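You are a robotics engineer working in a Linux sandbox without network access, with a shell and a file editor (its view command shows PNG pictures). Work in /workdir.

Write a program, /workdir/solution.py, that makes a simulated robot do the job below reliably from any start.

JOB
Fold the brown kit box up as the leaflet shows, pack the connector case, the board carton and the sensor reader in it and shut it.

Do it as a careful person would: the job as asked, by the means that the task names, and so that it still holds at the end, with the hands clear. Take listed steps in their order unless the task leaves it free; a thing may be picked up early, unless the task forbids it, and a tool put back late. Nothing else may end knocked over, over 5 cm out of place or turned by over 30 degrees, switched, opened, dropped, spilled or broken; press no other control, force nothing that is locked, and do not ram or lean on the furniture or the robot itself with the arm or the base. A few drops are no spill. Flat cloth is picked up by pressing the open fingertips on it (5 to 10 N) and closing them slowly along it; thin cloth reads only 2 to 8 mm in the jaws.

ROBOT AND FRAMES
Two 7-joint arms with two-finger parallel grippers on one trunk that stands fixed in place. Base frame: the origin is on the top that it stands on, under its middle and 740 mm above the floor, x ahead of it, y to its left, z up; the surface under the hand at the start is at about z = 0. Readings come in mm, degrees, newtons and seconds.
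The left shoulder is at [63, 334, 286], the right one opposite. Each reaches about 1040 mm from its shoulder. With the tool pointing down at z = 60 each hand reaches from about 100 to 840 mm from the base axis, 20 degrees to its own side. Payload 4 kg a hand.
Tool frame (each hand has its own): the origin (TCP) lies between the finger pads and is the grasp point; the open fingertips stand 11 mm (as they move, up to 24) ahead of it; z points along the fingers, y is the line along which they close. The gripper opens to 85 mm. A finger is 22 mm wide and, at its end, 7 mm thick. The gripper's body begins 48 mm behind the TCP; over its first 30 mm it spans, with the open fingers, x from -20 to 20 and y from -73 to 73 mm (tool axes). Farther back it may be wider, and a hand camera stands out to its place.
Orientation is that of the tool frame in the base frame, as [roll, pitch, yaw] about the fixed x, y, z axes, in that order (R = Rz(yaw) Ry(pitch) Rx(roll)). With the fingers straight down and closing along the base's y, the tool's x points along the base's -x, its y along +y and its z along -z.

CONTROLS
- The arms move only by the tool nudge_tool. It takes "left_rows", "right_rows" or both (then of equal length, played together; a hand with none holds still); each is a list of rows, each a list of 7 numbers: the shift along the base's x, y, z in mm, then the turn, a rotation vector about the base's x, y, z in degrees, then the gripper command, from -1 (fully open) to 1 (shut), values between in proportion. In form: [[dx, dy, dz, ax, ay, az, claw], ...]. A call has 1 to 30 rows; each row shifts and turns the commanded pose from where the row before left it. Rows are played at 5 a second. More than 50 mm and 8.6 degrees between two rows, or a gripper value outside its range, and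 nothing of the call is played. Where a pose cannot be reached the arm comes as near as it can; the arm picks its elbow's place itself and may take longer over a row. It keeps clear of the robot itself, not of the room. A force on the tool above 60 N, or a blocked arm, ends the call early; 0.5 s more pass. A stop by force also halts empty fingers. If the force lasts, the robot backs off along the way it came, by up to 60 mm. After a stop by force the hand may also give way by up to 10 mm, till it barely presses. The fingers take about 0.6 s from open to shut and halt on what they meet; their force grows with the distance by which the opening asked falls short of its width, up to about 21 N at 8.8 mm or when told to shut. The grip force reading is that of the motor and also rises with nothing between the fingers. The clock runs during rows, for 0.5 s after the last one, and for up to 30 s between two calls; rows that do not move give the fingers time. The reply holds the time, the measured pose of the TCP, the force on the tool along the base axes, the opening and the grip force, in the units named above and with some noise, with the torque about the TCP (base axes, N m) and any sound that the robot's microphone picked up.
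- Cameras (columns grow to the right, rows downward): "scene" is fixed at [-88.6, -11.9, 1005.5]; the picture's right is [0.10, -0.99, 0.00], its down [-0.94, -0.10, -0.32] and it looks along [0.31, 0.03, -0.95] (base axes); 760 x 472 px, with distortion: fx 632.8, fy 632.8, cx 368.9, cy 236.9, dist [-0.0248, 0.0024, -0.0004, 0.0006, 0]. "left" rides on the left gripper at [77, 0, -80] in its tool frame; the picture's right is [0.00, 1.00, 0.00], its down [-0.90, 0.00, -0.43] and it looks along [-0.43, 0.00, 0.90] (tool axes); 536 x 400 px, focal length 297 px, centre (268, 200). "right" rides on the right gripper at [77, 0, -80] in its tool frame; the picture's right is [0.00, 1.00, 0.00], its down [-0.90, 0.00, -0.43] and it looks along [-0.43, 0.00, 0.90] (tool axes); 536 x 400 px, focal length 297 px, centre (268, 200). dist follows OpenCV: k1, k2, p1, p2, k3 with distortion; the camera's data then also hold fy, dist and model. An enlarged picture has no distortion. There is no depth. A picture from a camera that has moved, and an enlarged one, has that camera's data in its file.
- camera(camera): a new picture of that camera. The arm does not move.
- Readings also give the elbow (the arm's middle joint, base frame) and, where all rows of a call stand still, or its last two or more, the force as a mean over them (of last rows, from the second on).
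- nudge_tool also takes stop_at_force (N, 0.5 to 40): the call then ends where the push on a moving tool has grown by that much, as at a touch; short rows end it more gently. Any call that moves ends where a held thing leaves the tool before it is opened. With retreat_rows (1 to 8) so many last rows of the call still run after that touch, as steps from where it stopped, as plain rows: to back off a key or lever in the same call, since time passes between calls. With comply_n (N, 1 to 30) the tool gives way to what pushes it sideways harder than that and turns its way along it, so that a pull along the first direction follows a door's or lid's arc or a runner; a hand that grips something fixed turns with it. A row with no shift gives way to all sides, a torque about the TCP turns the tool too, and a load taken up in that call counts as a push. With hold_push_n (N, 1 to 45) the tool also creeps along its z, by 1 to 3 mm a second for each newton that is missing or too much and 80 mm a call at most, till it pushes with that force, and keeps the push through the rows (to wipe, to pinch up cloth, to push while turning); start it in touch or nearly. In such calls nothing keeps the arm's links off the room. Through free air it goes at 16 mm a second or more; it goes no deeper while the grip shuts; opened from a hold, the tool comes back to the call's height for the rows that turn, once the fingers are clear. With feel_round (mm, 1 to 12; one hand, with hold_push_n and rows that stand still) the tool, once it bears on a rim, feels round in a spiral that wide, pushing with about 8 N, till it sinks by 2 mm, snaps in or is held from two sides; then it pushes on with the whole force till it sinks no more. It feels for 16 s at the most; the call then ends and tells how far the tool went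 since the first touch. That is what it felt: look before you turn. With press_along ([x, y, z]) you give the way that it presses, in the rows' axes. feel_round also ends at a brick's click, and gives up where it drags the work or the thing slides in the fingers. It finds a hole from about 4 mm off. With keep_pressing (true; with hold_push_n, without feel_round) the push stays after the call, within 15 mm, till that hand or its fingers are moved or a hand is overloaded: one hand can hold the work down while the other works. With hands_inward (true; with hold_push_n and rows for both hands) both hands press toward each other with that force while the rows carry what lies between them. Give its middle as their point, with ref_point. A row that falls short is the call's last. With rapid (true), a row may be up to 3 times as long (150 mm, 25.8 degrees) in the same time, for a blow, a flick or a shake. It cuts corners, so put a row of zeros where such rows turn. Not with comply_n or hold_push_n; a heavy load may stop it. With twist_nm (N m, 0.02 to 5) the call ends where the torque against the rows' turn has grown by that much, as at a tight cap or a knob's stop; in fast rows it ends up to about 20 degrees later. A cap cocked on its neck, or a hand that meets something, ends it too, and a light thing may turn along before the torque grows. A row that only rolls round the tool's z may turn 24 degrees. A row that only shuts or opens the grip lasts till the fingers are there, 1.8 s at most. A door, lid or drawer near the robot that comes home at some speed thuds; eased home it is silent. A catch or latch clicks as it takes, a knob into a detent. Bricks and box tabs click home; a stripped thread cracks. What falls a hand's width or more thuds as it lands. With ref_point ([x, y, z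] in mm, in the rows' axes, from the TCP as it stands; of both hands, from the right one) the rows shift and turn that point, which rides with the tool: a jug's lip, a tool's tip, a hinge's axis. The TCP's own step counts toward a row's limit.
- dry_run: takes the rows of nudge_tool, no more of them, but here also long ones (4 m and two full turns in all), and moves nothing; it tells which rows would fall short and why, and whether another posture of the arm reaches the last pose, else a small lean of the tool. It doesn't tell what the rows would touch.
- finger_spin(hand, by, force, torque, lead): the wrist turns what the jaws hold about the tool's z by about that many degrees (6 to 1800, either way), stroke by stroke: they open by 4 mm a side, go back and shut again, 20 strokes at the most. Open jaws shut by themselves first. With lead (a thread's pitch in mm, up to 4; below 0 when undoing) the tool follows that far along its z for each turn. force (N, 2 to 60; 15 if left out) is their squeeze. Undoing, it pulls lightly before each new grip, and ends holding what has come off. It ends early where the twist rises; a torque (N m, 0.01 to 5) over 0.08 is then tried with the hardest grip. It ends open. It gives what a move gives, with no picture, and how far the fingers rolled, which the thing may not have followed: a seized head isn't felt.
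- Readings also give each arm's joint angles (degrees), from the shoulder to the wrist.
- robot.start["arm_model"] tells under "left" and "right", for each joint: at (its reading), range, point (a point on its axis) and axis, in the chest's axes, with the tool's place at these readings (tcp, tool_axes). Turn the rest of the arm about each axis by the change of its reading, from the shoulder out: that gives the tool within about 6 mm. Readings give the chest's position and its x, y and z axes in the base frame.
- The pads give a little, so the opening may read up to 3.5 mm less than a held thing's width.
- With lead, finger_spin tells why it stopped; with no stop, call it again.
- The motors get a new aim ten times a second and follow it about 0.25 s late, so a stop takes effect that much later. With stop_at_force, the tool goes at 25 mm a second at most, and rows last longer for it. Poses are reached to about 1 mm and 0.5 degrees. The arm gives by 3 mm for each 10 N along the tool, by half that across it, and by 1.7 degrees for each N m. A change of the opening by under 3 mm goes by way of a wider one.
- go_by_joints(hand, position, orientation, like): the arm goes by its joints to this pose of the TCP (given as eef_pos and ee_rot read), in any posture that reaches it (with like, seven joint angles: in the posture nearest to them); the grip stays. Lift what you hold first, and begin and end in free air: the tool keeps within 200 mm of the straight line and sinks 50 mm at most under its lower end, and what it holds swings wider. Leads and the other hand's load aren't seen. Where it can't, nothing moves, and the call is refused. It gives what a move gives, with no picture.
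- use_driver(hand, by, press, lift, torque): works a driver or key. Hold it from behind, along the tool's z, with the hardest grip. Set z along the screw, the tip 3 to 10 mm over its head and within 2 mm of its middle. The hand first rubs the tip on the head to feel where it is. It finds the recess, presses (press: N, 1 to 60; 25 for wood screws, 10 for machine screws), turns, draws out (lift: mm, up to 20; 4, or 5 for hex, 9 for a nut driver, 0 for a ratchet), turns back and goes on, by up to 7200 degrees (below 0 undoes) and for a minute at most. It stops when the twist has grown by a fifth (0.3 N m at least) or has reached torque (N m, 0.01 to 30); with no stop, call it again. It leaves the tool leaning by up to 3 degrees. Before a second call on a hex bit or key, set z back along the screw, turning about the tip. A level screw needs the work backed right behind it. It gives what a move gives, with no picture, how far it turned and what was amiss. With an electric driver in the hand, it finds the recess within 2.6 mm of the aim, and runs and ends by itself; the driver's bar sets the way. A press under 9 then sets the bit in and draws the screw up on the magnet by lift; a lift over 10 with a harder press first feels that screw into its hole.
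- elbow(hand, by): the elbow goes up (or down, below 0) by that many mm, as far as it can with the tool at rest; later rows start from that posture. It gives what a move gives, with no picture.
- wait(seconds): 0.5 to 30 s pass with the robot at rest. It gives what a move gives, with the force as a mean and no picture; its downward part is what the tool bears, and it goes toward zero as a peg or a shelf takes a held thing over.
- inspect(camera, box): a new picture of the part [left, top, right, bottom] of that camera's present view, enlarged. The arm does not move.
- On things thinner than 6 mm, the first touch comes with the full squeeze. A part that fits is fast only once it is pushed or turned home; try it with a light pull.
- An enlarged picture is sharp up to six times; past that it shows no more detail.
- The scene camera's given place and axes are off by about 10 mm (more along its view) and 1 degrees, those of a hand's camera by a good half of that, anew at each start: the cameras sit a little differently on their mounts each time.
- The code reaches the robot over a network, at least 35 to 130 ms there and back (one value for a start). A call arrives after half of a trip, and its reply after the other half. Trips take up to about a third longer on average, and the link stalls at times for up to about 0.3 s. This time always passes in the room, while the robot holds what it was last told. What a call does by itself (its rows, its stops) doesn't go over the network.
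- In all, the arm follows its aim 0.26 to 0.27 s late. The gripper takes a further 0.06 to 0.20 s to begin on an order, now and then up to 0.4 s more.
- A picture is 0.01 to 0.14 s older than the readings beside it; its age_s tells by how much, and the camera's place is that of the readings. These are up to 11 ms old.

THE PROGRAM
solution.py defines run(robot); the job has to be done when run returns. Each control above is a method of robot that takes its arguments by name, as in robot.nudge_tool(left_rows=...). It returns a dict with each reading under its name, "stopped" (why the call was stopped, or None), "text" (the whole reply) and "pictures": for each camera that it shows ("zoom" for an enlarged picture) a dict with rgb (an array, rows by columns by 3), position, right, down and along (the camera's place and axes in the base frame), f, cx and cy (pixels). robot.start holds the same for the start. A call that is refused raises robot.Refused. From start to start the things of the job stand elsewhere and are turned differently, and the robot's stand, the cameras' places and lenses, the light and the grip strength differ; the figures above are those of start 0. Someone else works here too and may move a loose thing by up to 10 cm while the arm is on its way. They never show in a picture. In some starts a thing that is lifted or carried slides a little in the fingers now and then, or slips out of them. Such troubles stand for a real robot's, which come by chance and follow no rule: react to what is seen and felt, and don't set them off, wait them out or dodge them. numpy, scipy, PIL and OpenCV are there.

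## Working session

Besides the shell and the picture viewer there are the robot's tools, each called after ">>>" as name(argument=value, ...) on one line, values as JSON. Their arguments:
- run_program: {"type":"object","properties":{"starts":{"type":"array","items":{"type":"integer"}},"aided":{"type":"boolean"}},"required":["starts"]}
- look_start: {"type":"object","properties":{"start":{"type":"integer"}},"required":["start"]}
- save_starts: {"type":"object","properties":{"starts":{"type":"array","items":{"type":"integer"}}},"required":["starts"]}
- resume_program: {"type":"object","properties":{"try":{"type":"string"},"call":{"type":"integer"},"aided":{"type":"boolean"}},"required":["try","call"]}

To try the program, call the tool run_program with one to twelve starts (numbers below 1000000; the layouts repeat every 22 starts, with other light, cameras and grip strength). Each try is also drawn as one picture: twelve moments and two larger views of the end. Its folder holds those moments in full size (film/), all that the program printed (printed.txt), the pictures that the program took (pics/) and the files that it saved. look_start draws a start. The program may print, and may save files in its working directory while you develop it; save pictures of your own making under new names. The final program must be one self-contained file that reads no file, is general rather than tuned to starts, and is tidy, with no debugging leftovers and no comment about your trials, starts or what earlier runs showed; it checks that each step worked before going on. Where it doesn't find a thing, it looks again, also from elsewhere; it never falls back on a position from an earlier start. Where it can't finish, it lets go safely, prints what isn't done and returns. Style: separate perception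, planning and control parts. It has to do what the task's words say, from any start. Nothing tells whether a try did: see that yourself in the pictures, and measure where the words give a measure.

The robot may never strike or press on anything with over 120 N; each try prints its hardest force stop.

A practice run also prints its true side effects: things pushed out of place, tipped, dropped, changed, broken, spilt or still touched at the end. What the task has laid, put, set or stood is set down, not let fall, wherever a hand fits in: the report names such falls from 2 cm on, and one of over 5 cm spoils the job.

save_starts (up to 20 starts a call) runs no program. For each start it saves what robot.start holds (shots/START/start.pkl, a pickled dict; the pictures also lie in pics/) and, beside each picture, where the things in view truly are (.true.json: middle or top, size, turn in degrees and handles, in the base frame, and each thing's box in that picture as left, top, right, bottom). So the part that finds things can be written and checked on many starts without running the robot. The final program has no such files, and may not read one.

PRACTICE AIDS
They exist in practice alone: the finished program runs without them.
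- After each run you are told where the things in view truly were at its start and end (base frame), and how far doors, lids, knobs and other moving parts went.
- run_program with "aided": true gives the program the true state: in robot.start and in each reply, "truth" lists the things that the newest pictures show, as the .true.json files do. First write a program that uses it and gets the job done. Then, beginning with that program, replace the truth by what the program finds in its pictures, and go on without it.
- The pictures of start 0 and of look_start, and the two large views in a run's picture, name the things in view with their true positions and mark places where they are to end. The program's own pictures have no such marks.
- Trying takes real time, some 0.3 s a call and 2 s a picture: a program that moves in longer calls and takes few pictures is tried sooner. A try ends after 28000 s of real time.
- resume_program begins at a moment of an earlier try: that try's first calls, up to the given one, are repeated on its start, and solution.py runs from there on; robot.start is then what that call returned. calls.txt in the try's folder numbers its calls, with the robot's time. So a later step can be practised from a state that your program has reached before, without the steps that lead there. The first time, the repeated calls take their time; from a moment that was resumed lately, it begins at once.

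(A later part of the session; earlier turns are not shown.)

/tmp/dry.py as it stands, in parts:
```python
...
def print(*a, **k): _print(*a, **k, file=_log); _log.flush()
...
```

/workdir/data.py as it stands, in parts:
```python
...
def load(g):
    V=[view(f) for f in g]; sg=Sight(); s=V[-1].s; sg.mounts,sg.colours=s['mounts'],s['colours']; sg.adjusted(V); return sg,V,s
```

```bash
cd /workdir && cat fin/e_rig.py fin/f_skills.py | cut -c1-200 | head -330
```

```text
# --------------------------------------------------------------------------
# Control
# --------------------------------------------------------------------------

def claw(opening):
    return float(np.clip(1 - 2 * opening / FULL_OPENING, -1, 1))


class Rig:
    """Moves the hands along waypoints and keeps track of what they were last told."""

    def __init__(self, robot, room):
        self.robot, self.room, self.reply, self.sounds = robot, room, robot.start, []
        self.aim = {hand: self.measured(hand) for hand in HANDS}
        self.sag = {hand: np.zeros(3) for hand in HANDS}  # from the controller's aim to ours

    def measured(self, hand):
        R = Rotation.from_euler("xyz", self.reply[hand + "_ee_rot"], degrees=True).as_matrix()
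        width = float(np.clip(self.reply[hand + "_width"], 0, FULL_OPENING))
        return Pose(np.array(self.reply[hand + "_eef_pos"], float), R, width)

    def force(self, hand):
        return np.array(self.reply[hand + "_ft_force"], float)

    def joints(self):
        return {hand: np.array(self.reply[hand + "_joint angles"], float) for hand in HANDS}

    def widths(self):
        return {hand: self.measured(hand).w for hand in HANDS}

    def call(self, name, **arguments):
        try:
            reply = getattr(self.robot, name)(**arguments)
        except self.robot.Refused as refusal:
            raise Fault(f"{name} was refused: {refusal}") from refusal
        if "left_eef_pos" in reply:
            self.reply = reply
        for line in reply["text"].splitlines():
            if "heard" in line:
                self.sounds += re.findall(r"\w+", line)
        return reply

    def view(self, hand):
        picture = self.call("camera", camera=hand)["pictures"][hand]
        return View(hand, picture, self.room.body(self.joints(), self.widths()))

    def trim(self, *hands):
        """Count the next rows from where the hands truly are, which makes up for the arms' sag."""
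        for hand in hands:
            self.sag[hand] = self.sag[hand] + self.measured(hand).p - self.aim[hand].p
            self.aim[hand] = self.measured(hand)._replace(w=self.aim[hand].w)

    def restart(self):
        """After a stop the controller aims at where the hands are."""
        for hand in HANDS:
            pose = self.measured(hand)
            self.aim[hand] = Pose(pose.p + self.sag[hand], pose.R, self.aim[hand].w)

    def go(self, ways, step=39.0, settle=0, **options):
        """Play waypoints (a pose or a list of them for each hand), step mm a row, then settle rows at rest."""
        ways = {hand: [way] if isinstance(way, Pose) else list(way) for hand, way in ways.items()}
        rows = subdivide({hand: self.aim[hand] for hand in ways}, ways, step)
        self.play({hand: poses + poses[-1:] * settle for hand, poses in rows.items()}, **options)

    def play(self, rows, carrying=False, **options):
        """Card that brushes both fingers counts as a held thing, so its leaving only matters when carrying."""
        while rows:
            steps = {}
            for hand, poses in rows.items():
                poses = [self.aim[hand]] + poses[:MAX_ROWS]
                steps[hand + "_rows"] = [[*map(float, b.p - a.p), *map(float, turn_vector(b.R @ a.R.T)), claw(b.w)]
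                                         for a, b in zip(poses, poses[1:])]
            reply = self.call("nudge_tool", **steps, **options)
            self.aim.update({hand: poses[:MAX_ROWS][-1] for hand, poses in rows.items()})
            if reply["stopped"] or "out of reach" in reply["text"]:
                self.restart()
                row = re.search(r"row (\d+)", reply["stopped"] or "")
                if carrying or not row or "left the tool" not in reply["stopped"]:
                    raise Fault(reply["stopped"] or "a pose was out of reach")
                done = min(int(row.group(1)), len(next(iter(rows.values())))) - 1
                first = subdivide(self.aim, {hand: [poses[done]] for hand, poses in rows.items()}, 20.0)
                rows = {hand: first[hand] + poses[done + 1:] for hand, poses in rows.items()}
            else:
                rows = {hand: poses[MAX_ROWS:] for hand, poses in rows.items() if poses[MAX_ROWS:]}

    def press(self, hand, force):
        """Press down with a hand and keep that up until it moves again."""
        still = [[0.0] * 6 + [claw(self.aim[hand].w)]] * 5
        self.call("nudge_tool", **{hand + "_rows": still},
                  hold_push_n=force, press_along=[0, 0, -1], keep_pressing=True)

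    def swing(self, hand, pose, q):
        """Move one arm by its joints."""
        self.call("go_by_joints", hand=hand, position=[float(a) for a in pose.p], like=[float(a) for a in q],
                  orientation=[float(a) for a in Rotation.from_matrix(pose.R).as_euler("xyz", degrees=True)])
        self.aim[hand], self.sag[hand] = pose._replace(w=self.aim[hand].w), np.zeros(3)
        if self.reply["stopped"]:
            self.restart()
            raise Fault(self.reply["stopped"])

    def forecast(self, ways):
        return self.room.forecast(subdivide(self.aim, ways, 39.0), self.joints(), self.widths())

    def fly(self, goals, spare=0.0, lowest=0.0):
        """Take the hands through free air to the goals, the right elbow by spare mm more off the lamp."""
        room = self.room
        heights = {hand: max(lowest, flying_height(room.box, hand, self.aim[hand], goals.get(hand, self.aim[hand])))
                   for hand in HANDS}

        def aloft(hand, pose):
            return raised(pose, max(0.0, heights[hand] + 24 - pose.p[2]))

        def risen(hand):
            """Straight above where a hand is; stood upright if its wrist would meet something."""
            pose = aloft(hand, self.aim[hand])
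            upright = pose._replace(R=tool_axes(cam_and_lean(pose.R)[0], room.arms[hand].ease(pose.p)))
            return max(pose, upright, key=lambda goal: min(0, *self.forecast({hand: [goal]})[:2]))
        up = {hand: risen(hand) for hand in goals}
        above = {hand: aloft(hand, goal) for hand, goal in goals.items()}
        postures = {hand: room.posture(hand, pose, spare) for hand, pose in above.items()}
        if any(q is None for q in postures.values()):
            raise Fault("a pose is out of reach")
        direct = {hand: [up[hand], above[hand], goals[hand]] for hand in goals}
        slack, clearance, q = self.forecast(direct)
        if slack > 2 and clearance > 5 and all(np.abs(q[h] - postures[h])[[0, 2]].max() < 6 for h in goals):
            return self.go(direct, settle=1)
        if any(up[hand].p[2] > self.aim[hand].p[2] + 2 for hand in goals):
            self.go(up)
        widths = {hand: max(self.aim[hand].w, goals.get(hand, self.aim[hand]).w) for hand in HANDS}
        for hand, pose, q in route(room, self.joints(), self.aim, above, widths, heights, spare):
            self.swing(hand, pose, q)
        self.go(goals, settle=1)

    def lift(self, *hands, by=45.0):
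        self.go({hand: [raised(self.aim[hand], 9), raised(self.aim[hand], by)] for hand in hands}, 20)

    def lower(self, hand, goal):
        """Lower what a hand holds till it bears, a little past the goal at most; tell how far above that it is."""
        with contextlib.suppress(Fault):
            self.go({hand: raised(goal, -4)}, 5, carrying=True, stop_at_force=4)
        return self.aim[hand].p[2] - goal.p[2]

    def withdraw(self):
        """Let go of whatever is in the fingers, and lift the hands that are low as far as they go freely."""
        for hand in HANDS:
            width = self.measured(hand).w
            if width > self.aim[hand].w + 3:
                with contextlib.suppress(Fault):
                    self.go({hand: self.aim[hand]._replace(w=min(width + 8, FULL_OPENING))}, settle=3)
        for hand in sorted(HANDS, key=lambda hand: self.force(hand)[2]):
            if self.aim[hand].p[2] < 150:
                with contextlib.suppress(Fault):
                    self.go({hand: raised(self.aim[hand], 60)}, 5, stop_at_force=25)


Hold = namedtuple("Hold", "at cam lean")  # where a hand presses the card down, in the box's axes
Crease = namedtuple("Crease", "hand along cam lean radii angle hold")  # along: at the lift and at the end of the bend
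Ear = namedtuple("Ear", "hand cam bias hold")

CREASES = {  # card keeps little more than half of a bend, so each is bent far past its place
    "far side": Crease(RIGHT, (-20, -40), 180, (2, 0), (0.76, 0.76), 164, Hold((-40, 20), 180, (-6, 12))),
    "near side": Crease(RIGHT, (32, 42), 0, (0, 0), (0.76, 0.76), 164, Hold((40, 10), 0, (14, 12))),
    "far wing": Crease(LEFT, (160, 160), 180, (0, 8), (0.76, 1.2), 166, Hold((-45, 115), 0, (-8, -8))),
    "near wing": Crease(LEFT, (-160, -160), 180, (0, -8), (0.76, 1.2), 166, Hold((45, 140), -45, (15, 0))),
    "flap": Crease(LEFT, (-20, -20), 90, (8, 0), (0.76, 0.76), 112, Hold((-30, 110), -45, (0, -10)))}
ON_INNER_WALL = Hold((50, -120), -45, (15, 0))
EARS = {"far front ear": Ear(RIGHT, -45, 0, Hold((0, 120), 135, (8, 8))),
        "near front ear": Ear(LEFT, -135, 0, ON_INNER_WALL),
        "near back ear": Ear(LEFT, -25, -8, ON_INNER_WALL),
        "far back ear": Ear(LEFT, 45, 0, ON_INNER_WALL)}
ON_BASE = Hold((-3, 20), 90, (10, 31))
ROOF = {"front wall": 90, "wall top": 80, "inner wall": 12}  # with the inner wall lying level on the ears
ROLL_V = -53.5  # the middle of the rolled front wall
ON_ROLL = Hold((-56, ROLL_V), 90, (-15, 22))


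class Folder:
    """The hands' work on the box as it was last seen; confirm(hands) raises a Fault if it has moved since."""

    def __init__(self, rig, box, angles, confirm):
        self.rig, self.box, self.angles, self.confirm = rig, box, angles, confirm

    def holding(self, hold, height):
        return self.box.tip((*hold.at, height), hold.cam, hold.lean)

    def hover(self, poses, spare=0.0):
        self.rig.fly(poses, spare)
        self.confirm(list(poses))

    def engage(self, hand, hold, way, force, spare=0.0):
        """Bring a hand down its way of three poses, and the other one onto the card, which it then presses down."""
        rig, holder = self.rig, other(hand)
        self.hover({holder: self.holding(hold, 55), hand: way[0]}, spare)
        rig.go({holder: self.holding(hold, 9), hand: way[1]}, 20, 1)
        rig.trim(*HANDS)
        if rig.force(holder)[2] > 6:
            raise Fault("the holding hand came down on something")
        self.confirm(HANDS)
        rig.go({holder: self.holding(hold, 3 - force / 2.3), hand: way[2]}, 5, 1)
        rig.press(holder, force)

    def slide(self, carry):
        """Clamp the blank by the edges of its wings and slide it."""
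        rig = self.rig

        def poses(frame, clear, height):
            return clamp(rig.room, frame, carry.grips, clear, height)
        self.hover(poses(self.box, 8, 55), carry.spare)
        rig.go(poses(self.box, 8, 8), 20, 1)
        rig.trim(*HANDS)
        self.confirm(HANDS)
        rig.go(poses(self.box, 8, 0), 3)
        rig.go(poses(self.box, -4.5, 0), 3, 1)
        if (rig.force(RIGHT) - rig.force(LEFT)) @ self.box.axes[:, 0] < 4:
            raise Fault("the blank is not between the hands")
        way = [poses(frame, -4.5, 0.5) for frame in carry.frames]
        rig.go({hand: [pair[hand] for pair in way] for hand in HANDS}, 15, 1)
        rig.go(poses(carry.frames[-1], 6, 1), 4)
        rig.lift(*HANDS)

    def crease(self, name):
        """Lift a panel by pushing on its free edge, and bend it over."""
        rig, box, panel, how = self.rig, self.box, PANELS[name], CREASES[name]
        out, across, hand = heading(panel.out), heading(panel.out + 90), how.hand
        outline = np.array(panel.outline)
        hinge = panel.hinge @ out[:2]
        length, width = (outline @ out[:2]).max() - hinge, np.ptp(outline @ across[:2])
        shift, preload, sink = 0.0, 6.0, 1.5

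        def finger(reach, height, along=how.along[0]):
            point = out * (hinge + shift + reach + PAD_HALF_WIDTH) + across * along + UP * height
            return box.tip(point, how.cam, how.lean)

        def over(a):
            radius = length * np.interp(a, (125, 160), how.radii)
            return finger(polar(radius, a)[0] + polar(CREASE_Z, a)[1],
                          polar(min(radius, length), a)[1] + CREASE_Z - polar(CREASE_Z, a)[0],
                          np.interp(a, (60, 100), how.along))
        self.engage(hand, how.hold, [finger(length + 7, z) for z in (55, 6, -1)], 30)
        if self.angles[name] < 12:
            reach = length - 4
            for _ in range(4):
                rig.go({hand: finger(reach, -sink)}, 4, 1)
                missing = 4.0 * width / length - rig.force(hand) @ box.axes @ out
                if missing < 1.5:
                    break
                reach -= np.clip(missing / 1.8, 1, 4)
                sink += np.clip(rig.measured(hand).p[2] - finger(reach, 0).p[2], 0, 2)
            else:
                raise Fault("the finger met no edge")
            preload = (rig.measured(hand).p - rig.aim[hand].p) @ box.axes @ out
            shift = reach + preload - length + 0.5
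            lift = [finger(polar(length, a)[0] - preload, 1 - sink + polar(0.9 * length, a)[1])
                    for a in range(5, 30, 5)]
            back = [finger(length + 2, polar(0.9 * length, 25)[1] - 6), finger(length + 3, 0.5 - sink / 2)]
            rig.go({hand: lift + back}, 6)
        low = polar(length, 8)[1] + sink / 2
        rig.go({hand: [finger(polar(length, a)[0] - preload * np.interp(a, (8, 60), (0.95, 0.2)),
                              polar(length, a)[1] - low) for a in (8, 13, 20, 28, 36, 44, 52, 60)]}, 6)
        if self.angles[name] < 45 and rig.force(hand) @ box.axes @ out < 0.8:
            raise Fault("the edge slipped off the finger")
        rig.go({hand: [over(a) for a in np.linspace(70, how.angle, 7)]}, 6)
        for _ in range(3):
            high = rig.measured(hand).p[2] - over(how.angle).p[2]
            if high < 1 or rig.force(hand)[2] > 35:
                break
            rig.go({hand: raised(rig.aim[hand], -min(1.3 * high, 7))}, 4)
        rig.go({hand: [rig.aim[hand]] * 4 + [over(a) for a in np.linspace(how.angle, 65, 6)[1:]]}, 12)
        rig.lift(*HANDS)

    def ear(self, name):
        """Sweep an ear round its upright hinge, low down and leaning away from it."""
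        rig, how = self.rig, EARS[name]
        s, t, R = SIDES[name.split()[0]], ENDS[name.split()[1]], tool_axes(how.cam)

        def finger(a, height=5.0, off=0.0):
            cos, sin = polar(1.0, a)
            along, normal = np.array([-s * sin, t * cos, 0]), np.array([s * cos, t * sin, 0])
            support = PAD_HALF_WIDTH * abs(normal @ R[:, 0]) + PAD_THICKNESS * abs(normal @ R[:, 1])
            point = ([s * 78, t * SIDE_V, height] + np.interp(a, (0, 90), (35, 31)) * along
                     + (CREASE_Z + support + off) * normal)
            return self.box.tip(point, how.cam, (np.interp(a, (-10, 15), (0, 7)) * normal + how.bias * along)[:2])
        first = np.clip(self.angles[name] + 4, -55, -35)
        self.engage(how.hand, how.hold, [finger(first, z, 9) for z in (55, 9, 5)], 22, 20)
        rig.go({how.hand: [finger(a) for a in np.linspace(first, 70, 9)]}, 9)
        rig.go({how.hand: [finger(a) for a in np.linspace(70, 155 if t > 0 else 164, 8)[1:]]}, 8, 3, stop_at_force=15)
        rig.go({how.hand: [finger(130), finger(95), finger(65), finger(65, 58)]}, 18)
        rig.lift(other(how.hand))

    def stand(self, name):
        """Push a side that has sunk back upright."""
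        s = SIDES[name.split()[0]]

        def finger(u, height):
            return self.box.tip((s * u, 25, height), s * 45)
        self.engage(LEFT, ON_INNER_WALL, [finger(106, 58), finger(106, 33), finger(100, 33)], 22)
        self.rig.go({LEFT: finger(86.5, 33)}, 4, 1)
        self.rig.go({LEFT: [finger(100, 33), finger(100, 58)]}, 20)
        self.rig.lift(RIGHT)

    def astride(self, v, z, w=42.0, u=24.0):
        """The fingers across the front wall, with the inner pad's end at v, z."""
        return self.box.tip((u, v - w / 2, z), 0, (np.interp(v, (-130, -60), (16, 6)), 0), w)

    def raise_front(self):
        """Lift the front panels by their side edge, push them upright, and bend the inner wall over the ears."""
        rig = self.rig

        def beside(a, off, z=0.0):
            reach, height = polar(68, a)
            return self.box.tip((71.2 + PAD_HALF_WIDTH + off, -BASE_V - reach, height + z), 0)

        def wall(a):
            reach, height = polar(82, a)
            return self.astride(-BASE_V - reach - np.interp(a, (20, 90), (4, 8)), height - 14)

        def roof(a):
            reach, height = polar(33, a)
            return self.astride(-BASE_V + reach - polar(8, a)[1], 42.5 + height)
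        behind = [self.astride(-BASE_V - 92, z) for z in (80, 14)]
        if self.angles["front wall"] < 20:
            self.engage(RIGHT, ON_BASE, [beside(0, 8, 55), beside(0, 8, 6), beside(0, 6, -1)], 40, 50)
            rig.go({RIGHT: beside(0, -6, -1)}, 4, 1)
            rig.go({RIGHT: [beside(a, -6, -1) for a in (*range(5, 45, 5), 50, 60, 70, 80)]}, 8)
            if rig.force(RIGHT) @ self.box.axes[:, 0] < 2.5:
                raise Fault("the edge slipped off the finger")
            rig.go({RIGHT: [beside(70, -4), beside(60, 10)]}, 15)
            rig.go({RIGHT: [beside(60, 10, 20)] + behind}, 25, 1)
```

```bash
cd /workdir && sed -n 175,368p fin/f_skills.py; cat fin/x_dev.py fin/y_log.py fin/y_aided.py; cat mkfin.sh mkexp.sh dry.sh sum.sh sec.sh
```

```text
            rig.go({RIGHT: [beside(60, 10, 20)] + behind}, 25, 1)
            rig.trim(RIGHT)
        else:
            self.engage(RIGHT, ON_BASE, behind + behind[1:], 40, 50)
        rig.go({RIGHT: [wall(a) for a in range(20, 91, 10)]}, 10)
        rig.go({RIGHT: [roof(a) for a in range(75, -1, -15)]}, 6)

    def regain_front(self):
        """Draw front panels that are already creased back over the ears."""
        way = []
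        for t in np.linspace(0, 1, 7):
            angles = {name: angle + t * max(ROOF.get(name, 0) - angle, 0) for name, angle in self.angles.items()}
            R, shift = placements(Frame(0, 0, 0), angles)["inner wall"]
            way.append(self.astride(*(R @ [0, -129, 0] + shift)[1:]))
        self.engage(RIGHT, ON_BASE, [raised(way[0], z) for z in (40, 16, 8)], 40, 50)
        self.rig.go({RIGHT: way}, 5, stop_at_force=18)

    def squeeze_front(self):
        """Lead the inner wall down with the inner fingertip, while the outer finger backs the front wall."""
        rig = self.rig

        def backing(w, z, u):
            return self.astride(w - BASE_V - 4, z, w, u)
        rig.go({RIGHT: self.astride(-25, 31)}, 5, 1, stop_at_force=18)
        # The pad would stick to the card and curl up, did it not also slide along the wall.
        for way in ([backing(29, 29, 24), backing(29, 24, 14)], backing(25.5, 16, 0), backing(22, 9, -12)):
            rig.go({RIGHT: way}, 5, 1, stop_at_force=22)
        rig.go({RIGHT: backing(16, 11, -12)}, 4)
        for pull in (5, 8, 11):  # the fingers alone are too weak to draw the tabs over the floor
            rig.go({RIGHT: [self.pinching(14, 0, -12, pull / 2), self.pinching(16, 0, -12, pull)]}, 2, 1)
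            rig.go({RIGHT: self.pinching(13, 0, -12)}, 3, 1)
            if rig.measured(RIGHT).w < 12:
                break

    def latch_front(self):
        """Push the pinched inner wall down till its tabs click; if need be again, and with the other hand too."""
        rig = self.rig
        rig.go({RIGHT: self.pinching(-2, 0, -12)}, 3, 1)
        if "click" not in rig.sounds:
            rig.go({RIGHT: self.pinching(5, 14, -12)}, 4, 2)
            rig.go({RIGHT: [self.pinching(12, 14, 40), self.pinching(12, 0, 40)]}, 6, 3)
            rig.go({RIGHT: self.pinching(-3, 0, 40)}, 3, 1)
        if "click" not in rig.sounds:
            rig.go({LEFT: [self.holding(ON_BASE, 58), self.holding(ON_ROLL, 58), self.holding(ON_ROLL, 44)]}, 20)
            rig.go({LEFT: self.holding(ON_ROLL, 26)}, 3, 2)

    def roll_front(self):
        """Roll the inner wall in over the ears, and push its tabs into their slots."""
        rig = self.rig
        rig.sounds.clear()
        if self.angles["front wall"] > 82:
            self.engage(RIGHT, ON_BASE, [self.pinching(z, 35, -12) for z in (60, 50, 50)], 40, 50)
            rig.go({RIGHT: [self.pinching(13, 35, -12), self.pinching(13, 0, -12)]}, 5, 3, stop_at_force=18)
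        else:
            (self.raise_front if self.angles["wall top"] < 25 else self.regain_front)()
            self.squeeze_front()
        if 6 < rig.measured(RIGHT).w < 12:
            self.latch_front()
        along = self.box.local(rig.aim[RIGHT].p)[0]
        rig.go({RIGHT: [self.pinching(9, 0, along), self.astride(-19, 9, 50, along)]}, 3, 3)
        rig.lift(RIGHT, by=70)
        rig.lift(LEFT)
        if "click" not in rig.sounds:
            raise Fault("the tabs did not click home")

    def pinching(self, height, w, u=0.0, pull=0.0, box=None):
        return (box or self.box).tip((u, ROLL_V - pull, height), 0, (6, 0), w)

    def drag(self, goal):
        """Pinch the rolled front wall and draw the box to the goal."""
        rig = self.rig
        rig.fly({LEFT: RESTS[LEFT]})
        self.hover({RIGHT: self.pinching(58, 26)}, 30)
        rig.go({RIGHT: self.pinching(22, 26)}, 12, 1)
        rig.trim(RIGHT)
        rig.go({RIGHT: self.pinching(22, 0)}, 5, 3)
        if rig.measured(RIGHT).w < 4:
            raise Fault("the front wall is not in the fingers")
        rig.go({RIGHT: self.pinching(22, 0, box=goal)}, 12, 1)
        rig.go({RIGHT: self.pinching(22, 26, box=goal)}, 5, 3)
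        rig.lift(RIGHT)

    def back_wall(self):
        """Raise the lid by a wing, then push it from behind till the back wall stands against the ears."""
        rig, box, hinge = self.rig, self.box, np.array([0, BASE_V, CREASE_Z])

        def on_wing(a, w, height=9.0):
            pose, R = tip_pose((LID_U, 158, height), tool_axes(90, (0, 27)), w), turn([a, 0, 0])
            return box.place(Pose(hinge + R @ (pose.p - hinge), R @ pose.R, w))

        def behind(a):
            lean = np.interp(a, (30, 90), (8, 0)), np.interp(a, (30, 120), (0, 8))
            if a <= 90:
                v, z = polar(143.6, a)
                v, z = v + 1.5 - np.interp(a, (70, 90), (35, 0)) * np.tan(np.radians(lean[1])), max(z - 35, 12)
            else:
                v, z = np.add(polar(68, a), polar(1.5, a - 90)) + [0, 40.5]
            return box.tip((0, BASE_V + v + PAD_HALF_WIDTH, z - 3), 90, lean)
        hold, start = Hold((0, 0), -90, (13, -24)), box.tip((0, 234, 95), 90, (8, 0))
        if self.angles["back wall"] + self.angles["lid"] < 10:
            self.engage(LEFT, hold, [on_wing(0, 26, z) for z in (55, 9, 9)], 20)
            rig.go({LEFT: on_wing(0, 0)}, 5, 1)
            rig.go({LEFT: [on_wing(a, 0) for a in range(6, 48, 6)]}, 12)
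            rig.go({LEFT: [on_wing(30, 0), on_wing(18, 0), on_wing(18, 26), on_wing(18, 26, 50)]}, 20)
            rig.go({LEFT: [start, raised(start, -83)]})
            rig.trim(LEFT)
        else:
            self.engage(LEFT, hold, [start, raised(start, -83), raised(start, -83)], 20)
        rig.go({LEFT: [behind(a) for a in range(12, 103, 10)]}, 12, 2)
        rig.go({LEFT: [behind(a) for a in range(90, 30, -10)] + [raised(start, -50)]}, 25)
        rig.lift(RIGHT, by=60)

    def corner(self, v, z, cam, across, tilt, w, toward, side=0):
        """The pose with the fingertip corner that leads in a direction at v, z; side picks a finger by its v."""
        R = turn([-tilt, 0, 0]) @ tool_axes(cam, (across, 0))
        ys = [s * y for s in (-1, 1) if side * s * R[1, 1] >= 0 for y in (w / 2, w / 2 + PAD_THICKNESS)]
        corners = np.array([(x, y, finger_length(w)) for x in (-PAD_HALF_WIDTH, PAD_HALF_WIDTH) for y in ys]) @ R.T
        best = corners[np.argmax(corners[:, 1:] @ toward)]
        return self.box.place(Pose(np.array([-corners[:, 0].mean(), v - best[1], z - best[2]]), R, w))

    def shut(self):
        """The left hand leads the lid down and backs the box, while the right one tucks the flap in."""
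        rig, span = self.rig, 62.0

        def edge(v, z, tilt=-20):
            return self.corner(v, z, -90, 13, tilt, 0, (1, -1))

        def behind(a):
            if a <= 60:
                v, z = polar(143.6, a)
                return self.corner(BASE_V + v - 10, z - 22, 0, 16, 38, span, (-1, 0), -1)
            v, z = polar(np.interp(a, (60, 90), (118, 94)), a)
            return self.corner(BASE_V + v + 1.5, z + 1.5, 0, 14, 40, span, (-1, 0), -1)

        def on_lid(a):
            (v, z), (out, rise) = polar(55, 90 + a), polar(1.5, a)
            return self.corner(BASE_V + v + out, 40.5 + z + rise, 0, 12, 42, span, (-out, -rise), -1)

        def fork(a, off=0.0):
            """One finger behind the back wall, the other on the lid."""
            tilt = np.interp(a, (52, 90), (42, 14))
            v, (cos, sin) = 59.0 - polar(span, tilt)[0], polar(1.0, a)
            return self.corner(v, 40.5 + ((BASE_V - v) * cos + 1.5 + off) / sin, 0, 12, tilt, span, (0.3, -1), -1)
        rear = self.box.local(Shape(self.box, self.angles).points)[:, 1].max()
        ready = self.corner(max(rear + 14, 175), 45, 0, 16, 38, span, (-1, 0), -1)
        self.hover({RIGHT: edge(-45, 68), LEFT: raised(ready, 80)}, 45)
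        rig.go({RIGHT: edge(-45, 53), LEFT: ready}, 20, 1)
        rig.trim(*HANDS)
        rig.go({RIGHT: edge(-45, 39)}, 5)
        rig.press(RIGHT, 25)
        rig.go({LEFT: [behind(a) for a in range(30, 91, 10)]}, 12)
        rig.go({LEFT: [on_lid(a) for a in (10, 20, 30, 40, 46)] + [fork(52)]}, 8, 1)
        if rig.force(LEFT)[2] > 6:
            raise Fault("a wing caught on a side")
        rig.go({RIGHT: raised(rig.aim[RIGHT], 14)}, 5)
        rig.go({RIGHT: [edge(-64, 60), edge(-64, 113), edge(-43, 113), edge(-43, 104)]}, 20, 1)
        rig.trim(RIGHT)
        for a, z, tilt in ((53, 97, -20), (56, 86, -20), (60, 76, -20), (65, 66, -18), (71, 55, -15), (77, 45, -12)):
            rig.go({RIGHT: edge(-43, z, tilt), LEFT: fork(a, 0.5)}, 4)
        rig.go({LEFT: fork(80)}, 3)
        rig.go({RIGHT: edge(-53, 46, -12)}, 3)
        rig.go({LEFT: fork(87)}, 3, 1)
        rig.go({RIGHT: [edge(-53, 65, -12), edge(-36, 65, -25)]}, 15)
        rig.go({RIGHT: edge(-36, 44, -25)}, 5, 1)
        rig.lift(LEFT, by=50)
        rig.lift(RIGHT, by=50)


def move_item(rig, grip, stages):
    """From just above the first stage, pick an item up and set it down, by touch, at the last."""
    hand, wide, tight = grip.hand, approach_opening(grip), grip.width - 12

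    def carry(way):
        rig.go({hand: [holding(grip, stage, tight) for stage in way]}, 20, 1, carrying=True)
        if rig.measured(hand).w < grip.width - 7:
            raise Fault("the item slipped out")
        rig.trim(hand)
    rig.trim(hand)
    rig.go({hand: holding(grip, stages[0], wide)}, 8, 1, stop_at_force=12)
    rig.go({hand: holding(grip, stages[0], tight)}, settle=3)
    if abs(rig.measured(hand).w - grip.width + 1.5) > 4.5:
        raise Fault("the item is not in the fingers")
    try:
        carry(stages[1:-1])
        if rig.lower(hand, holding(grip, stages[-1], tight)) > ITEM_HEIGHT + 6:
            carry(stages[-2:0:-1])
            raise Fault("the item came down on a wall")
    except Fault:
        if rig.measured(hand).w > grip.width - 7:
            on_bench = holding(grip, stages[0]._replace(z=0.0), tight)
            rig.lower(hand, raised(rig.aim[hand], on_bench.p[2] - rig.aim[hand].p[2]))
        raise
    rig.go({hand: rig.aim[hand]._replace(w=grip.width + 5)}, settle=3)
    rig.lift(hand, by=60)


# ---- dev only ----
import os, sys, time, pickle, traceback
np.set_printoptions(precision=1, suppress=True, linewidth=200)
REAL = '/runs/' in os.getcwd()
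_log = open('log.txt', 'w') if REAL else sys.stdout
_print = print
def print(*a, **k): _print(*a, **k, file=_log); _log.flush()
T0 = time.time(); I = lambda a: ' '.join('%d' % round(x) for x in a)
TN = {n: 'brown kit box ' + n.replace('far', 'right').replace('near', 'left').replace('wing', 'lid wing').replace('flap', 'lid flap') for n in PANELS}
AB = {n: ''.join(w[0] for w in n.split()) for n in PANELS}; AB.update({'front wall': 'FW', 'back wall': 'BW', 'wall top': 'WT', 'inner wall': 'IW', 'lid': 'L', 'flap': 'F'})
class D: truth = {}; n = 0; tag = ''; job = None; last = {}; worst = {}
def note(r):
    for t in r.get('truth') or []: D.truth[t['name']] = dict(t, n=D.n)
def tframe(name): t = D.truth[name]; return Frame(*t['centre'][:2], t['yaw'])
def tangles(): return {n: D.truth[TN[n]]['now'] if TN[n] in D.truth else 0.0 for n in PANELS}
def changes():
    if 'brown kit box' not in D.truth: return ''
    now = {AB[n]: '%d' % round(a) for n, a in tangles().items()}
    for k, n in (('box', 'brown kit box'), *((n[:4], n) for n in ITEMS)):
        if n in D.truth: t = D.truth[n]; now[k] = '(%s y%d%s)' % (I(t['centre']), t['yaw'], ' t%d' % t['tilt'] if t['tilt'] else '')
    s = ' '.join('%s=%s' % kv for kv in now.items() if D.last.get(kv[0], '0') != kv[1]); D.last = now; return s
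def why(room, rows, q, widths):
    q = dict(q); B = {h: room.arms[h].spheres(q[h], widths[h]) for h in HANDS}; worst = (1e9,); ws = (1e9,)
    def g(n, a, b):
        d = np.linalg.norm(a[:, None, :3] - b[None, :, :3], axis=2) - a[:, 3:] - b[:, 3]; k = np.unravel_index(d.argmin(), d.shape)
        return (round(d.min()), n, int(k[0]), int(k[1]))
    for i in range(len(next(iter(rows.values())))):
        for h, P in rows.items():
            a = room.arms[h]; q[h] = a.follow(q[h], P[i])
            if q[h] is None: return (-99, 'noik', h), (-99,)
            B[h] = a.spheres(q[h], P[i].w); s = np.minimum(q[h] - a.limits[:, 0], a.limits[:, 1] - q[h]); ws = min(ws, (round(s.min()), h[0] + 'j%d' % (s.argmin() + 1)))
            worst = min(worst, g(h[0] + '-post', B[h], room.post), g(h[0] + '-col', B[h][:-13], a.column), g(h[0] + '-ocol', B[h], room.arms[other(h)].column),
                        (round((room.off_leaflet(B[h][:, :3]) - B[h][:, 3]).min()), h[0] + '-leaf'), (round(room.clearance(h, B[h])) + .5, h[0] + '-lamp'))
        worst = min(worst, g('l-r', B['left'], B['right']))
    return worst, ws
def site():
    return next(('%s:%d' % (f.name, f.lineno) for f in traceback.extract_stack()[::-1] if f.name not in
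                 ('site', 'call', '_c', '_p', 'play', 'go', 'lift', 'press', 'swing', 'fly', 'view', 'views', '<listcomp>', 'hover', 'lower', '_v')), '')
_call, _play, _view = Rig.call, Rig.play, Rig.view
def _c(s, name, **k):
    r = _call(s, name, **k); D.n += 1; note(r)
    if not REAL or name == 'camera': return r
    known = ('time', 'left_', 'right_', 'chest', 'stops so far', 'right joints', 'left joints', 'hardest')
    extra = [l[:150].split('; the commanded')[0] for l in r['text'].split('\n') if l and not l.startswith(known)]
    F = ['%s F%s w%.0f z%.1f' % (h[0], I(s.force(h)), s.reply[h + '_width'], s.measured(h).p[2] - finger_length(s.measured(h).w)) for h in HANDS if np.linalg.norm(s.force(h)) > 2.5 or h + '_rows' in k]
    print('  #%d t%.0f %s%s' % (D.n, r['time'], site(), ' J' if name == 'go_by_joints' else ''), *F, changes(), *extra)
    return r
def _p(s, rows, **o):
    c, k = why(s.room, rows, s.joints(), s.widths())
    if c[0] < 1 or k[0] < 0.5: print('  !', D.tag, site(), *c, '|', *k)
    _play(s, rows, **o)
def _v(s, hand):
    if not REAL: s.call('camera', camera=hand); return None
    r = s.call('camera', camera=hand); p = r['pictures'][hand]; sg = D.job.sight
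    pickle.dump(dict(pic=p, cam=hand, tag=D.tag, site=site(), n=D.n, q=s.joints(), pose={h: tuple(s.measured(h)) for h in HANDS}, truth=dict(D.truth),
                     mounts=sg.mounts, colours=sg.colours, angles=dict(sg.angles), box=sg.box and (*sg.box.centre[:2], sg.box.yaw)), open('shot%03d.pkl' % D.n, 'wb'))
    return View(hand, p, s.room.body(s.joints(), s.widths()))
Rig.call, Rig.play, Rig.view = _c, _p, _v
_attempt, _init = Job.attempt, Job.__init__
def _a(s, motion, *a):
    if motion.__name__ == 'fly': return _attempt(s, motion, *a)
    D.tag = motion.__name__ + ''.join(' ' + x for x in a if isinstance(x, str))
    print('>', D.tag, '#%d t%.0f real %.0f' % (D.n, s.rig.reply['time'], time.time() - T0)) if REAL else 0; ok = _attempt(s, motion, *a)
    if not REAL and ok: s.rig.robot.effect(motion, a, s)
    return ok
def _i(s, robot):
    if 'arm_model' not in robot.start: robot.start['arm_model'] = pickle.load(open('/workdir/shots/6/start.pkl', 'rb'))['arm_model']
    _init(s, robot); D.job = s; note(robot.start)
Job.attempt, Job.__init__ = _a, _i
_move = move_item
def move_item(rig, grip, stages):
    print('  move', *grip, 'z%d n%d' % (max(x.z for x in stages), len(stages)), I(stages[0].frame.centre[:2]), '>', I(stages[-1].frame.centre[:2])); _move(rig, grip, stages)
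    if not REAL: rig.robot.moved(stages)
def use_truth(s, *a):
    s.box, s.angles = tframe('brown kit box'), tangles()
    s.items.update({n: tframe(n) for n in ITEMS if n in D.truth})
_run = run
def run(robot):
    try: _run(robot)
    except Exception: print(traceback.format_exc()[-900:])
    print('END #%d t%.0f real %.0f' % (D.n, D.job.rig.reply['time'], time.time() - T0), *(['%s=%d' % (AB[n], round(a)) for n, a in tangles().items()] if REAL and D.truth else []))
def ferr(f, n, per=360):
    if f is None: return 'None'
    if n not in D.truth: return '(%s y%d)' % (I(f.centre[:2]), f.yaw)
    t = tframe(n); return '%.1f/%.1f' % (np.linalg.norm((f.centre - t.centre)[:2]), wrap(f.yaw - t.yaw, per))
_fb, _fi, _mi, _fit, _fitem = Sight.follow_box, Sight.follow_item, Sight.measure_item, fit_box, fit_item
def fit_box(*a, **k): D.fit = _fit(*a, **k); return D.fit
def _1(s, views, outcomes, near):
    ok = _fb(s, views, outcomes, near); ta = tangles()
    print('  see', 'box' if ok else 'LOST', ferr(s.box, 'brown kit box'), 'n%d s%.2f' % D.fit[1:], *['%s %d/%d' % (AB[n], s.angles[n], ta[n]) for n in PANELS if any(n in x for x in outcomes)]); return ok
def _2(s, views, name):
    old = s.items[name]; D.lk = []; _fi(s, views, name)
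    if s.items[name] is not old or old is None: print('  see', name[:4], ferr(s.items[name], name, 180), *D.lk)
def _3(s, views, name, near):
    r = _mi(s, views, name, near)
    if sys._getframe(1).f_code.co_name == 'pick_and_place': print('  see low', name[:4], ferr(r[0], name, 180), '%.2f' % r[1])
    else: D.lk.append('%.2f' % r[1])
    return r
_hm = Sight.has_moved
def _4(s, views):
    r = _hm(s, views); print('  see moved' if r else '  see still', 'n%d s%.2f d%.1f' % (*D.fit[1:], D.fit.frame.apart(s.box, 100))); return r
Sight.follow_box, Sight.follow_item, Sight.measure_item, Sight.has_moved = _1, _2, _3, _4
def use_truth(s, *a):
    s.box, s.angles = tframe('brown kit box'), tangles(); return True
Sight.follow_box = Sight.find_box = use_truth
Sight.follow_item = lambda s, views, name: s.items.update({name: tframe(name)})
Sight.measure_item = lambda s, views, name, near: (tframe(name), 1)
Sight.has_moved = lambda s, views: s.box.apart(tframe('brown kit box'), 100) > 6
if not REAL:
    Sight.adjusted = lambda s, v: v
    def find_leaflet(v): t = D.truth['box leaflet']; return Frame(*(np.array(t['centre']) - 93.5 * heading(t['yaw'] + 90))[:2], t['yaw'] + 90)
    def find_bench_end(v): return D.job.rig.robot.end
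#!/bin/bash
# mkfin.sh [extra pieces]: OUT=file overrides solution.py
cd /workdir/fin; O=${OUT:-/workdir/solution.py}; cat [a-g]_*.py "$@" > $O; python3 -c "import ast;ast.parse(open('$O').read())"
#!/bin/bash
cd /workdir; ./mkfin.sh x_dev.py y_aided.py ../exp/head.py ../exp/$1.py
#!/bin/bash
cd /workdir; OUT=/tmp/dry.py ./mkfin.sh x_dev.py y_aided.py || exit; export OMP_NUM_THREADS=1 OPENBLAS_NUM_THREADS=1
A=("$@"); H=$(( (${#A[@]}+1)/2 ))
python3 fake.py "${A[@]:0:$H}" > /tmp/a.txt 2>&1 & python3 fake.py "${A[@]:$H}" > /tmp/b.txt 2>&1; wait
cat /tmp/a.txt /tmp/b.txt | grep -v " do:1" | sed 's/^ *//; s/ Not done.*//; s/The box is.*/OK/; s/\.0 / /; s/move left/L/; s/move right/R/; s/Trying again: //; s/ real.*//' | uniq | paste -sd';' | sed 's/;=====/\n==/g' | cut -c1-${W:-600}
#!/bin/bash
# sum.sh RUN : troubles of each start
for d in runs/$1_start*; do echo "== $d"; awk '/^> /{t=$0; sub(/ real.*/,"",t); k=t; sub(/ #.*/,"",k); if (k==last && k!~/pick/) print "  again " t; last=k} /A motion failed|Stopped|LOST|see moved|None|Traceback|Error|END/{print "  [" k "] " $0}' $d/log.txt | cut -c1-${W:-190}; done
#!/bin/bash
# sec.sh RUN START TAG [n-th] : the log of one attempt
awk -v tag="$3" -v nth="${4:-1}" '/^> /{on=0; if (index($0,"> " tag)==1) {c++; if (c==nth) on=1}} on' runs/$1_start$2/log.txt | sed 's/^ *//; s/ t[0-9]* / /; s/ [a-z_]*:1\([0-9]*\)/ :\1/' | cut -c1-${W:-170}
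```

```bash
cd /workdir && ls runs/075_start127 runs/075_start127/film; ls runs/075_start127/pics | wc -l; cat runs/075_start127/printed.txt; wc -l runs/075_start127/calls.txt; head -5 runs/075_start127/calls.txt | cut -c1-300
```

```text
runs/075_start127:
calls.txt
film
film.png
pics
printed.txt
solution.py

runs/075_start127/film:
00_0s.png
01_61s.png
02_100s.png
03_181s.png
04_258s.png
05_376s.png
06_520s.png
07_731s.png
08_955s.png
09_1189s.png
10_1393s.png
11_1577s.png
372
A motion failed: the sensor reader is not where it was
A motion failed: the item came down on a wall
A motion failed: the item came down on a wall
A motion failed: the item came down on a wall
A motion failed: the item came down on a wall
Stopped: not found: board carton. Not done: shut the lid and tuck its flap in.
657 runs/075_start127/calls.txt
1 1.8 s nudge_tool
2 17.2 s go_by_joints
3 19.4 s go_by_joints
4 20.4 s nudge_tool
5 20.5 s camera
```

```bash
cd /workdir && awk '$2>760 && $2<1130' runs/075_start127/calls.txt | awk '{printf "%s:%d%s ", $1,$2,substr($4,1,1)}'; echo; ls runs/075_start127/pics | tail -200 | tr '\n' ' ' | cut -c1-1500
```

```text
362:764n 363:767n 364:768n 365:770n 366:772g 367:775g 368:776n 369:776c 370:776c 371:790g 372:792g 373:793n 374:795n 375:795c 376:797n 377:799n 378:805n 379:807n 380:809n 381:811n 382:812n 383:812c 384:815n 385:818g 386:820g 387:821n 388:821c 389:821c 390:823n 391:829g 392:840g 393:841n 394:841c 395:841c 396:847g 397:853g 398:854n 399:854c 400:854c 401:860g 402:865g 403:866n 404:866c 405:866c 406:881g 407:883g 408:884n 409:885n 410:885c 411:888n 412:889n 413:896n 414:898n 415:900n 416:902n 417:903n 418:903c 419:906n 420:908g 421:912g 422:913n 423:913c 424:913c 425:931g 426:937g 427:939n 428:940n 429:940c 430:944n 431:945n 432:954g 433:958g 434:959n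 435:959c 436:959c 437:965g 438:971g 439:972n 440:972c 441:972c 442:978g 443:983g 444:984n 445:984c 446:984c 447:996g 448:998g 449:999n 450:999c 451:999c 452:1009g 453:1012g 454:1013n 455:1014n 456:1014c 457:1016n 458:1018n 459:1022n 460:1023n 461:1026n 462:1029n 463:1031n 464:1034n 465:1036n 466:1045g 467:1058g 468:1059n 469:1059c 470:1060c 471:1065g 472:1071g 473:1072n 474:1072c 475:1072c 476:1078g 477:1083g 478:1084n 479:1084c 480:1084c 481:1097g 482:1099g 483:1100n 484:1100c 485:1100c 486:1110g 487:1112g 488:1113n 489:1115n 490:1115c 491:1117n 492:1119n 493:1123n 494:1124n 495:1127n 
350_left.json 350_left.png 351_right.json 351_right.png 366_left.json 366_left.png 367_right.json 367_right.png 372_right.json 372_right.png 373_left.json 373_left.png 375_left.json 375_left.png 376_right.json 376_right.png 389_left.json 389_left.png 390_right.json 390_right.png 395_right.json 395_right.png 396_left.json 396_left.png 398_left.json 398_left.png 399_right.json 399_right.png 414_left.json 414_left.png 415_right.json 415_right.png 420_left.json 420_left.png 429_left.json 429_left.png 434_left.json 434_left.png 435_right.json 435_right.png 440_left.json 440_left.png 441_right.json 441_right.png 446_left.json 446_left.png 447_right.json 447_right.png 451_left.json 451_left.png 452_right.json 452_right.png 457_left.json 457_left.png 466_left.json 466_left.png 471_left.json 471_left.png 472_right.json 472_right.png 477_right.json 477_right.png 484_left.json 484_left.png 485_right.json 485_right.png 489_left.json 489_left.png 490_right.json 490_right.png 494_left.json 494_left.png 495_right.json 495_right.png 499_left.json 499_left.png 500_right.json 500_right.png 506_right.json 506_right.png 519_left.json 519_left.png 520_right.json 520_right.png 525_left.json 525_left.png 526_right.json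 526_right.png 530_left.json 530_left.png 531_right.json 531_right.png 535_left.json 535_left.png 536_right.json 536_right.png 541_right.json 541_right.png 555_left.json 555_left.png 556_right.json 556_right.png 560_left.json 560_left.png 561_right.json 561_right.png 565_left.json 565
```

View /workdir/runs/075_start127/film.png

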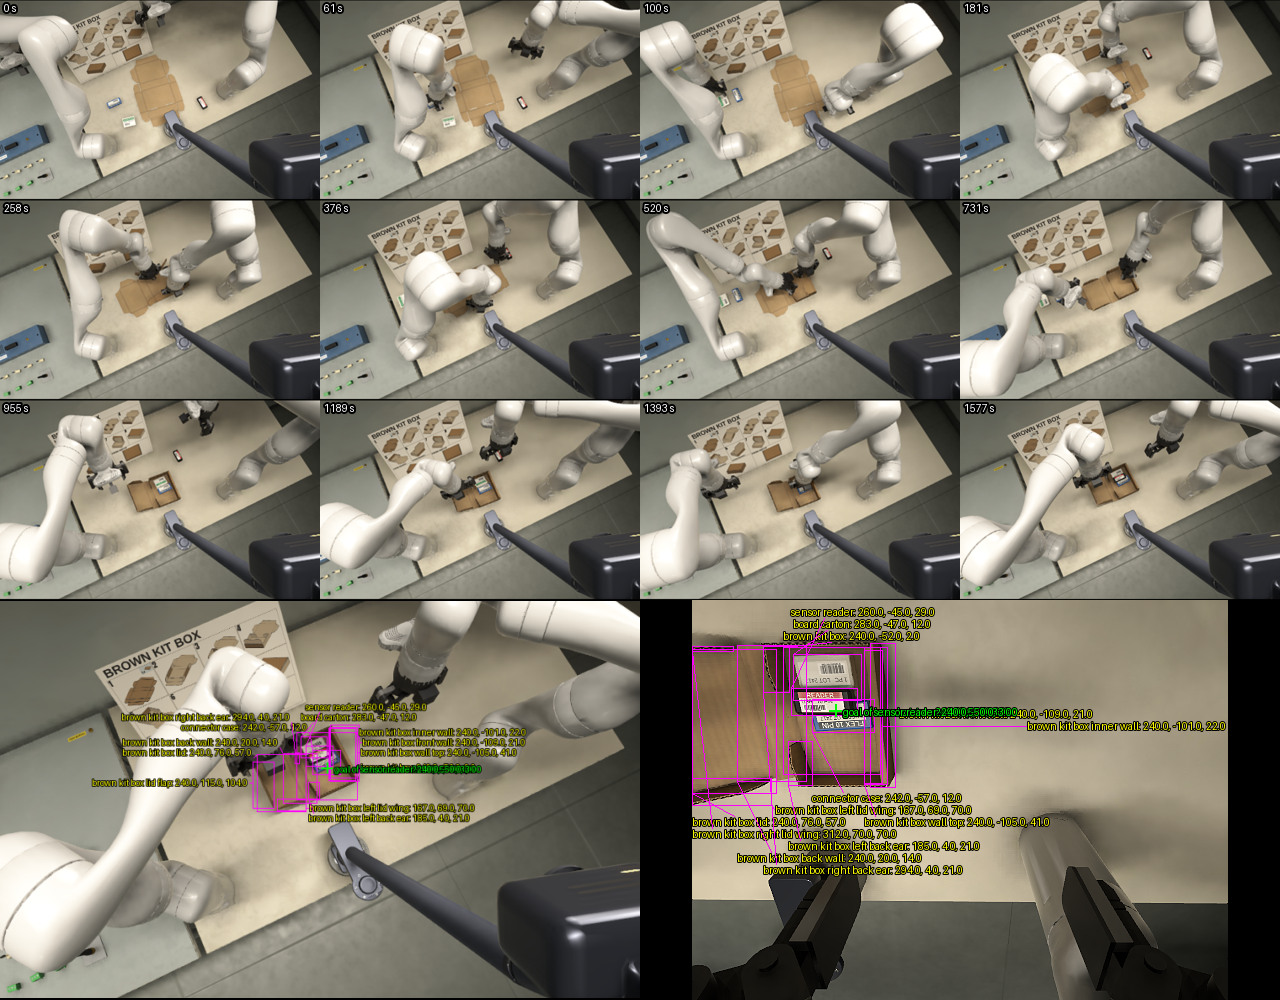

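```bash
cd /workdir && cat mont.py; ls runs/075_start127/pics/*.png | awk -F/ '{print $NF}' | awk -F_ '$1>=420' | tr '\n' ' '; echo; grep -n camera runs/075_start127/calls.txt | wc -l;  ls runs/075_start127/pics/*.png | wc -l; python3 - <<'E'
import glob,json,re
cams=[l.split() for l in open('runs/075_start127/calls.txt') if 'camera' in l]
P=sorted(glob.glob('runs/075_start127/pics/*.png'))[3:]
for c,p in zip(cams,P):
    if 700<float(c[1])<1030:
        j=json.load(open(p[:-4]+'.json')); print(c[0],c[1],p.split('/')[-1],[round(x) for x in j['position']])
E
```

```text
import sys,cv2,numpy as np,glob
# usage: mont.py cols width files...
cols=int(sys.argv[1]); W=int(sys.argv[2]); fs=[f for a in sys.argv[3:] for f in sorted(glob.glob(a))]
ims=[]
for f in fs:
    im=cv2.imread(f); im=cv2.resize(im,(W,int(im.shape[0]*W/im.shape[1])),interpolation=cv2.INTER_AREA if W<im.shape[1] else cv2.INTER_CUBIC)
    cv2.putText(im,f.split('/')[-1][:-4],(3,14),0,0.5,(0,255,255),1); ims.append(im)
H=max(i.shape[0] for i in ims)
ims=[np.vstack([i,np.zeros((H-i.shape[0],W,3),np.uint8)]) for i in ims]
while len(ims)%cols: ims.append(np.zeros_like(ims[0]))
cv2.imwrite('/workdir/v/a.png',np.vstack([np.hstack(ims[k:k+cols]) for k in range(0,len(ims),cols)]))
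420_left.png 429_left.png 434_left.png 435_right.png 440_left.png 441_right.png 446_left.png 447_right.png 451_left.png 452_right.png 457_left.png 466_left.png 471_left.png 472_right.png 477_right.png 484_left.png 485_right.png 489_left.png 490_right.png 494_left.png 495_right.png 499_left.png 500_right.png 506_right.png 519_left.png 520_right.png 525_left.png 526_right.png 530_left.png 531_right.png 535_left.png 536_right.png 541_right.png 555_left.png 556_right.png 560_left.png 561_right.png 565_left.png 566_right.png 571_left.png 572_right.png 577_right.png 590_left.png 591_right.png 593_left.png 594_right.png 599_left.png 600_right.png 604_left.png 605_right.png 610_right.png 624_left.png 625_right.png 627_left.png 628_right.png 632_left.png 633_right.png 637_left.png 638_right.png 643_right.png 651_right.png 655_left.png 656_right.png 660_right.png 669_left.png 670_right.png 672_left.png 673_right.png 677_left.png 678_right.png 682_left.png 683_right.png 688_left.png 689_right.png 693_left.png 694_right.png 698_left.png 699_right.png 703_left.png 704_right.png 709_left.png 710_right.png 714_left.png 715_right.png 
183
186
346 722.8 389_left.png [169, 162, 265]
347 722.9 390_right.png [294, -116, 244]
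351 744.0 395_right.png [259, -163, 122]
352 744.1 396_left.png [312, 222, 117]
354 745.8 398_left.png [310, 222, 74]
355 745.9 399_right.png [258, -164, 73]
369 776.1 414_left.png [240, 157, 241]
370 776.2 415_right.png [240, -258, 239]
375 795.1 420_left.png [396, 276, 130]
383 812.9 429_left.png [197, -124, 178]
388 821.3 434_left.png [239, 6, 275]
389 821.4 435_right.png [294, -237, 244]
394 841.7 440_left.png [185, 170, 380]
395 841.8 441_right.png [185, -110, 379]
399 854.5 446_left.png [251, 93, 370]
400 854.6 447_right.png [249, -33, 369]
404 866.4 451_left.png [328, 170, 370]
405 866.5 452_right.png [327, -110, 369]
410 885.8 457_left.png [400, 351, 132]
418 903.7 466_left.png [234, 36, 181]
423 913.6 471_left.png [200, 167, 240]
424 913.7 472_right.png [174, -246, 240]
429 940.3 477_right.png [326, -168, 125]
435 959.8 484_left.png [186, 169, 380]
436 959.8 485_right.png [185, -110, 379]
440 972.4 489_left.png [250, 93, 370]
441 972.5 490_right.png [250, -33, 369]
445 984.4 494_left.png [327, 169, 370]
446 984.5 495_right.png [327, -110, 369]
450 999.6 499_left.png [278, 90, 256]
451 999.7 500_right.png [277, -174, 255]
456 1014.4 506_right.png [338, -270, 124]
```

```bash
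cd /workdir && P=runs/075_start127/pics; python3 mont.py 3 430 $P/420_left.png $P/429_left.png $P/434_left.png $P/435_right.png $P/441_right.png $P/447_right.png $P/466_left.png $P/471_left.png $P/472_right.png
```

```text
(no output)
```

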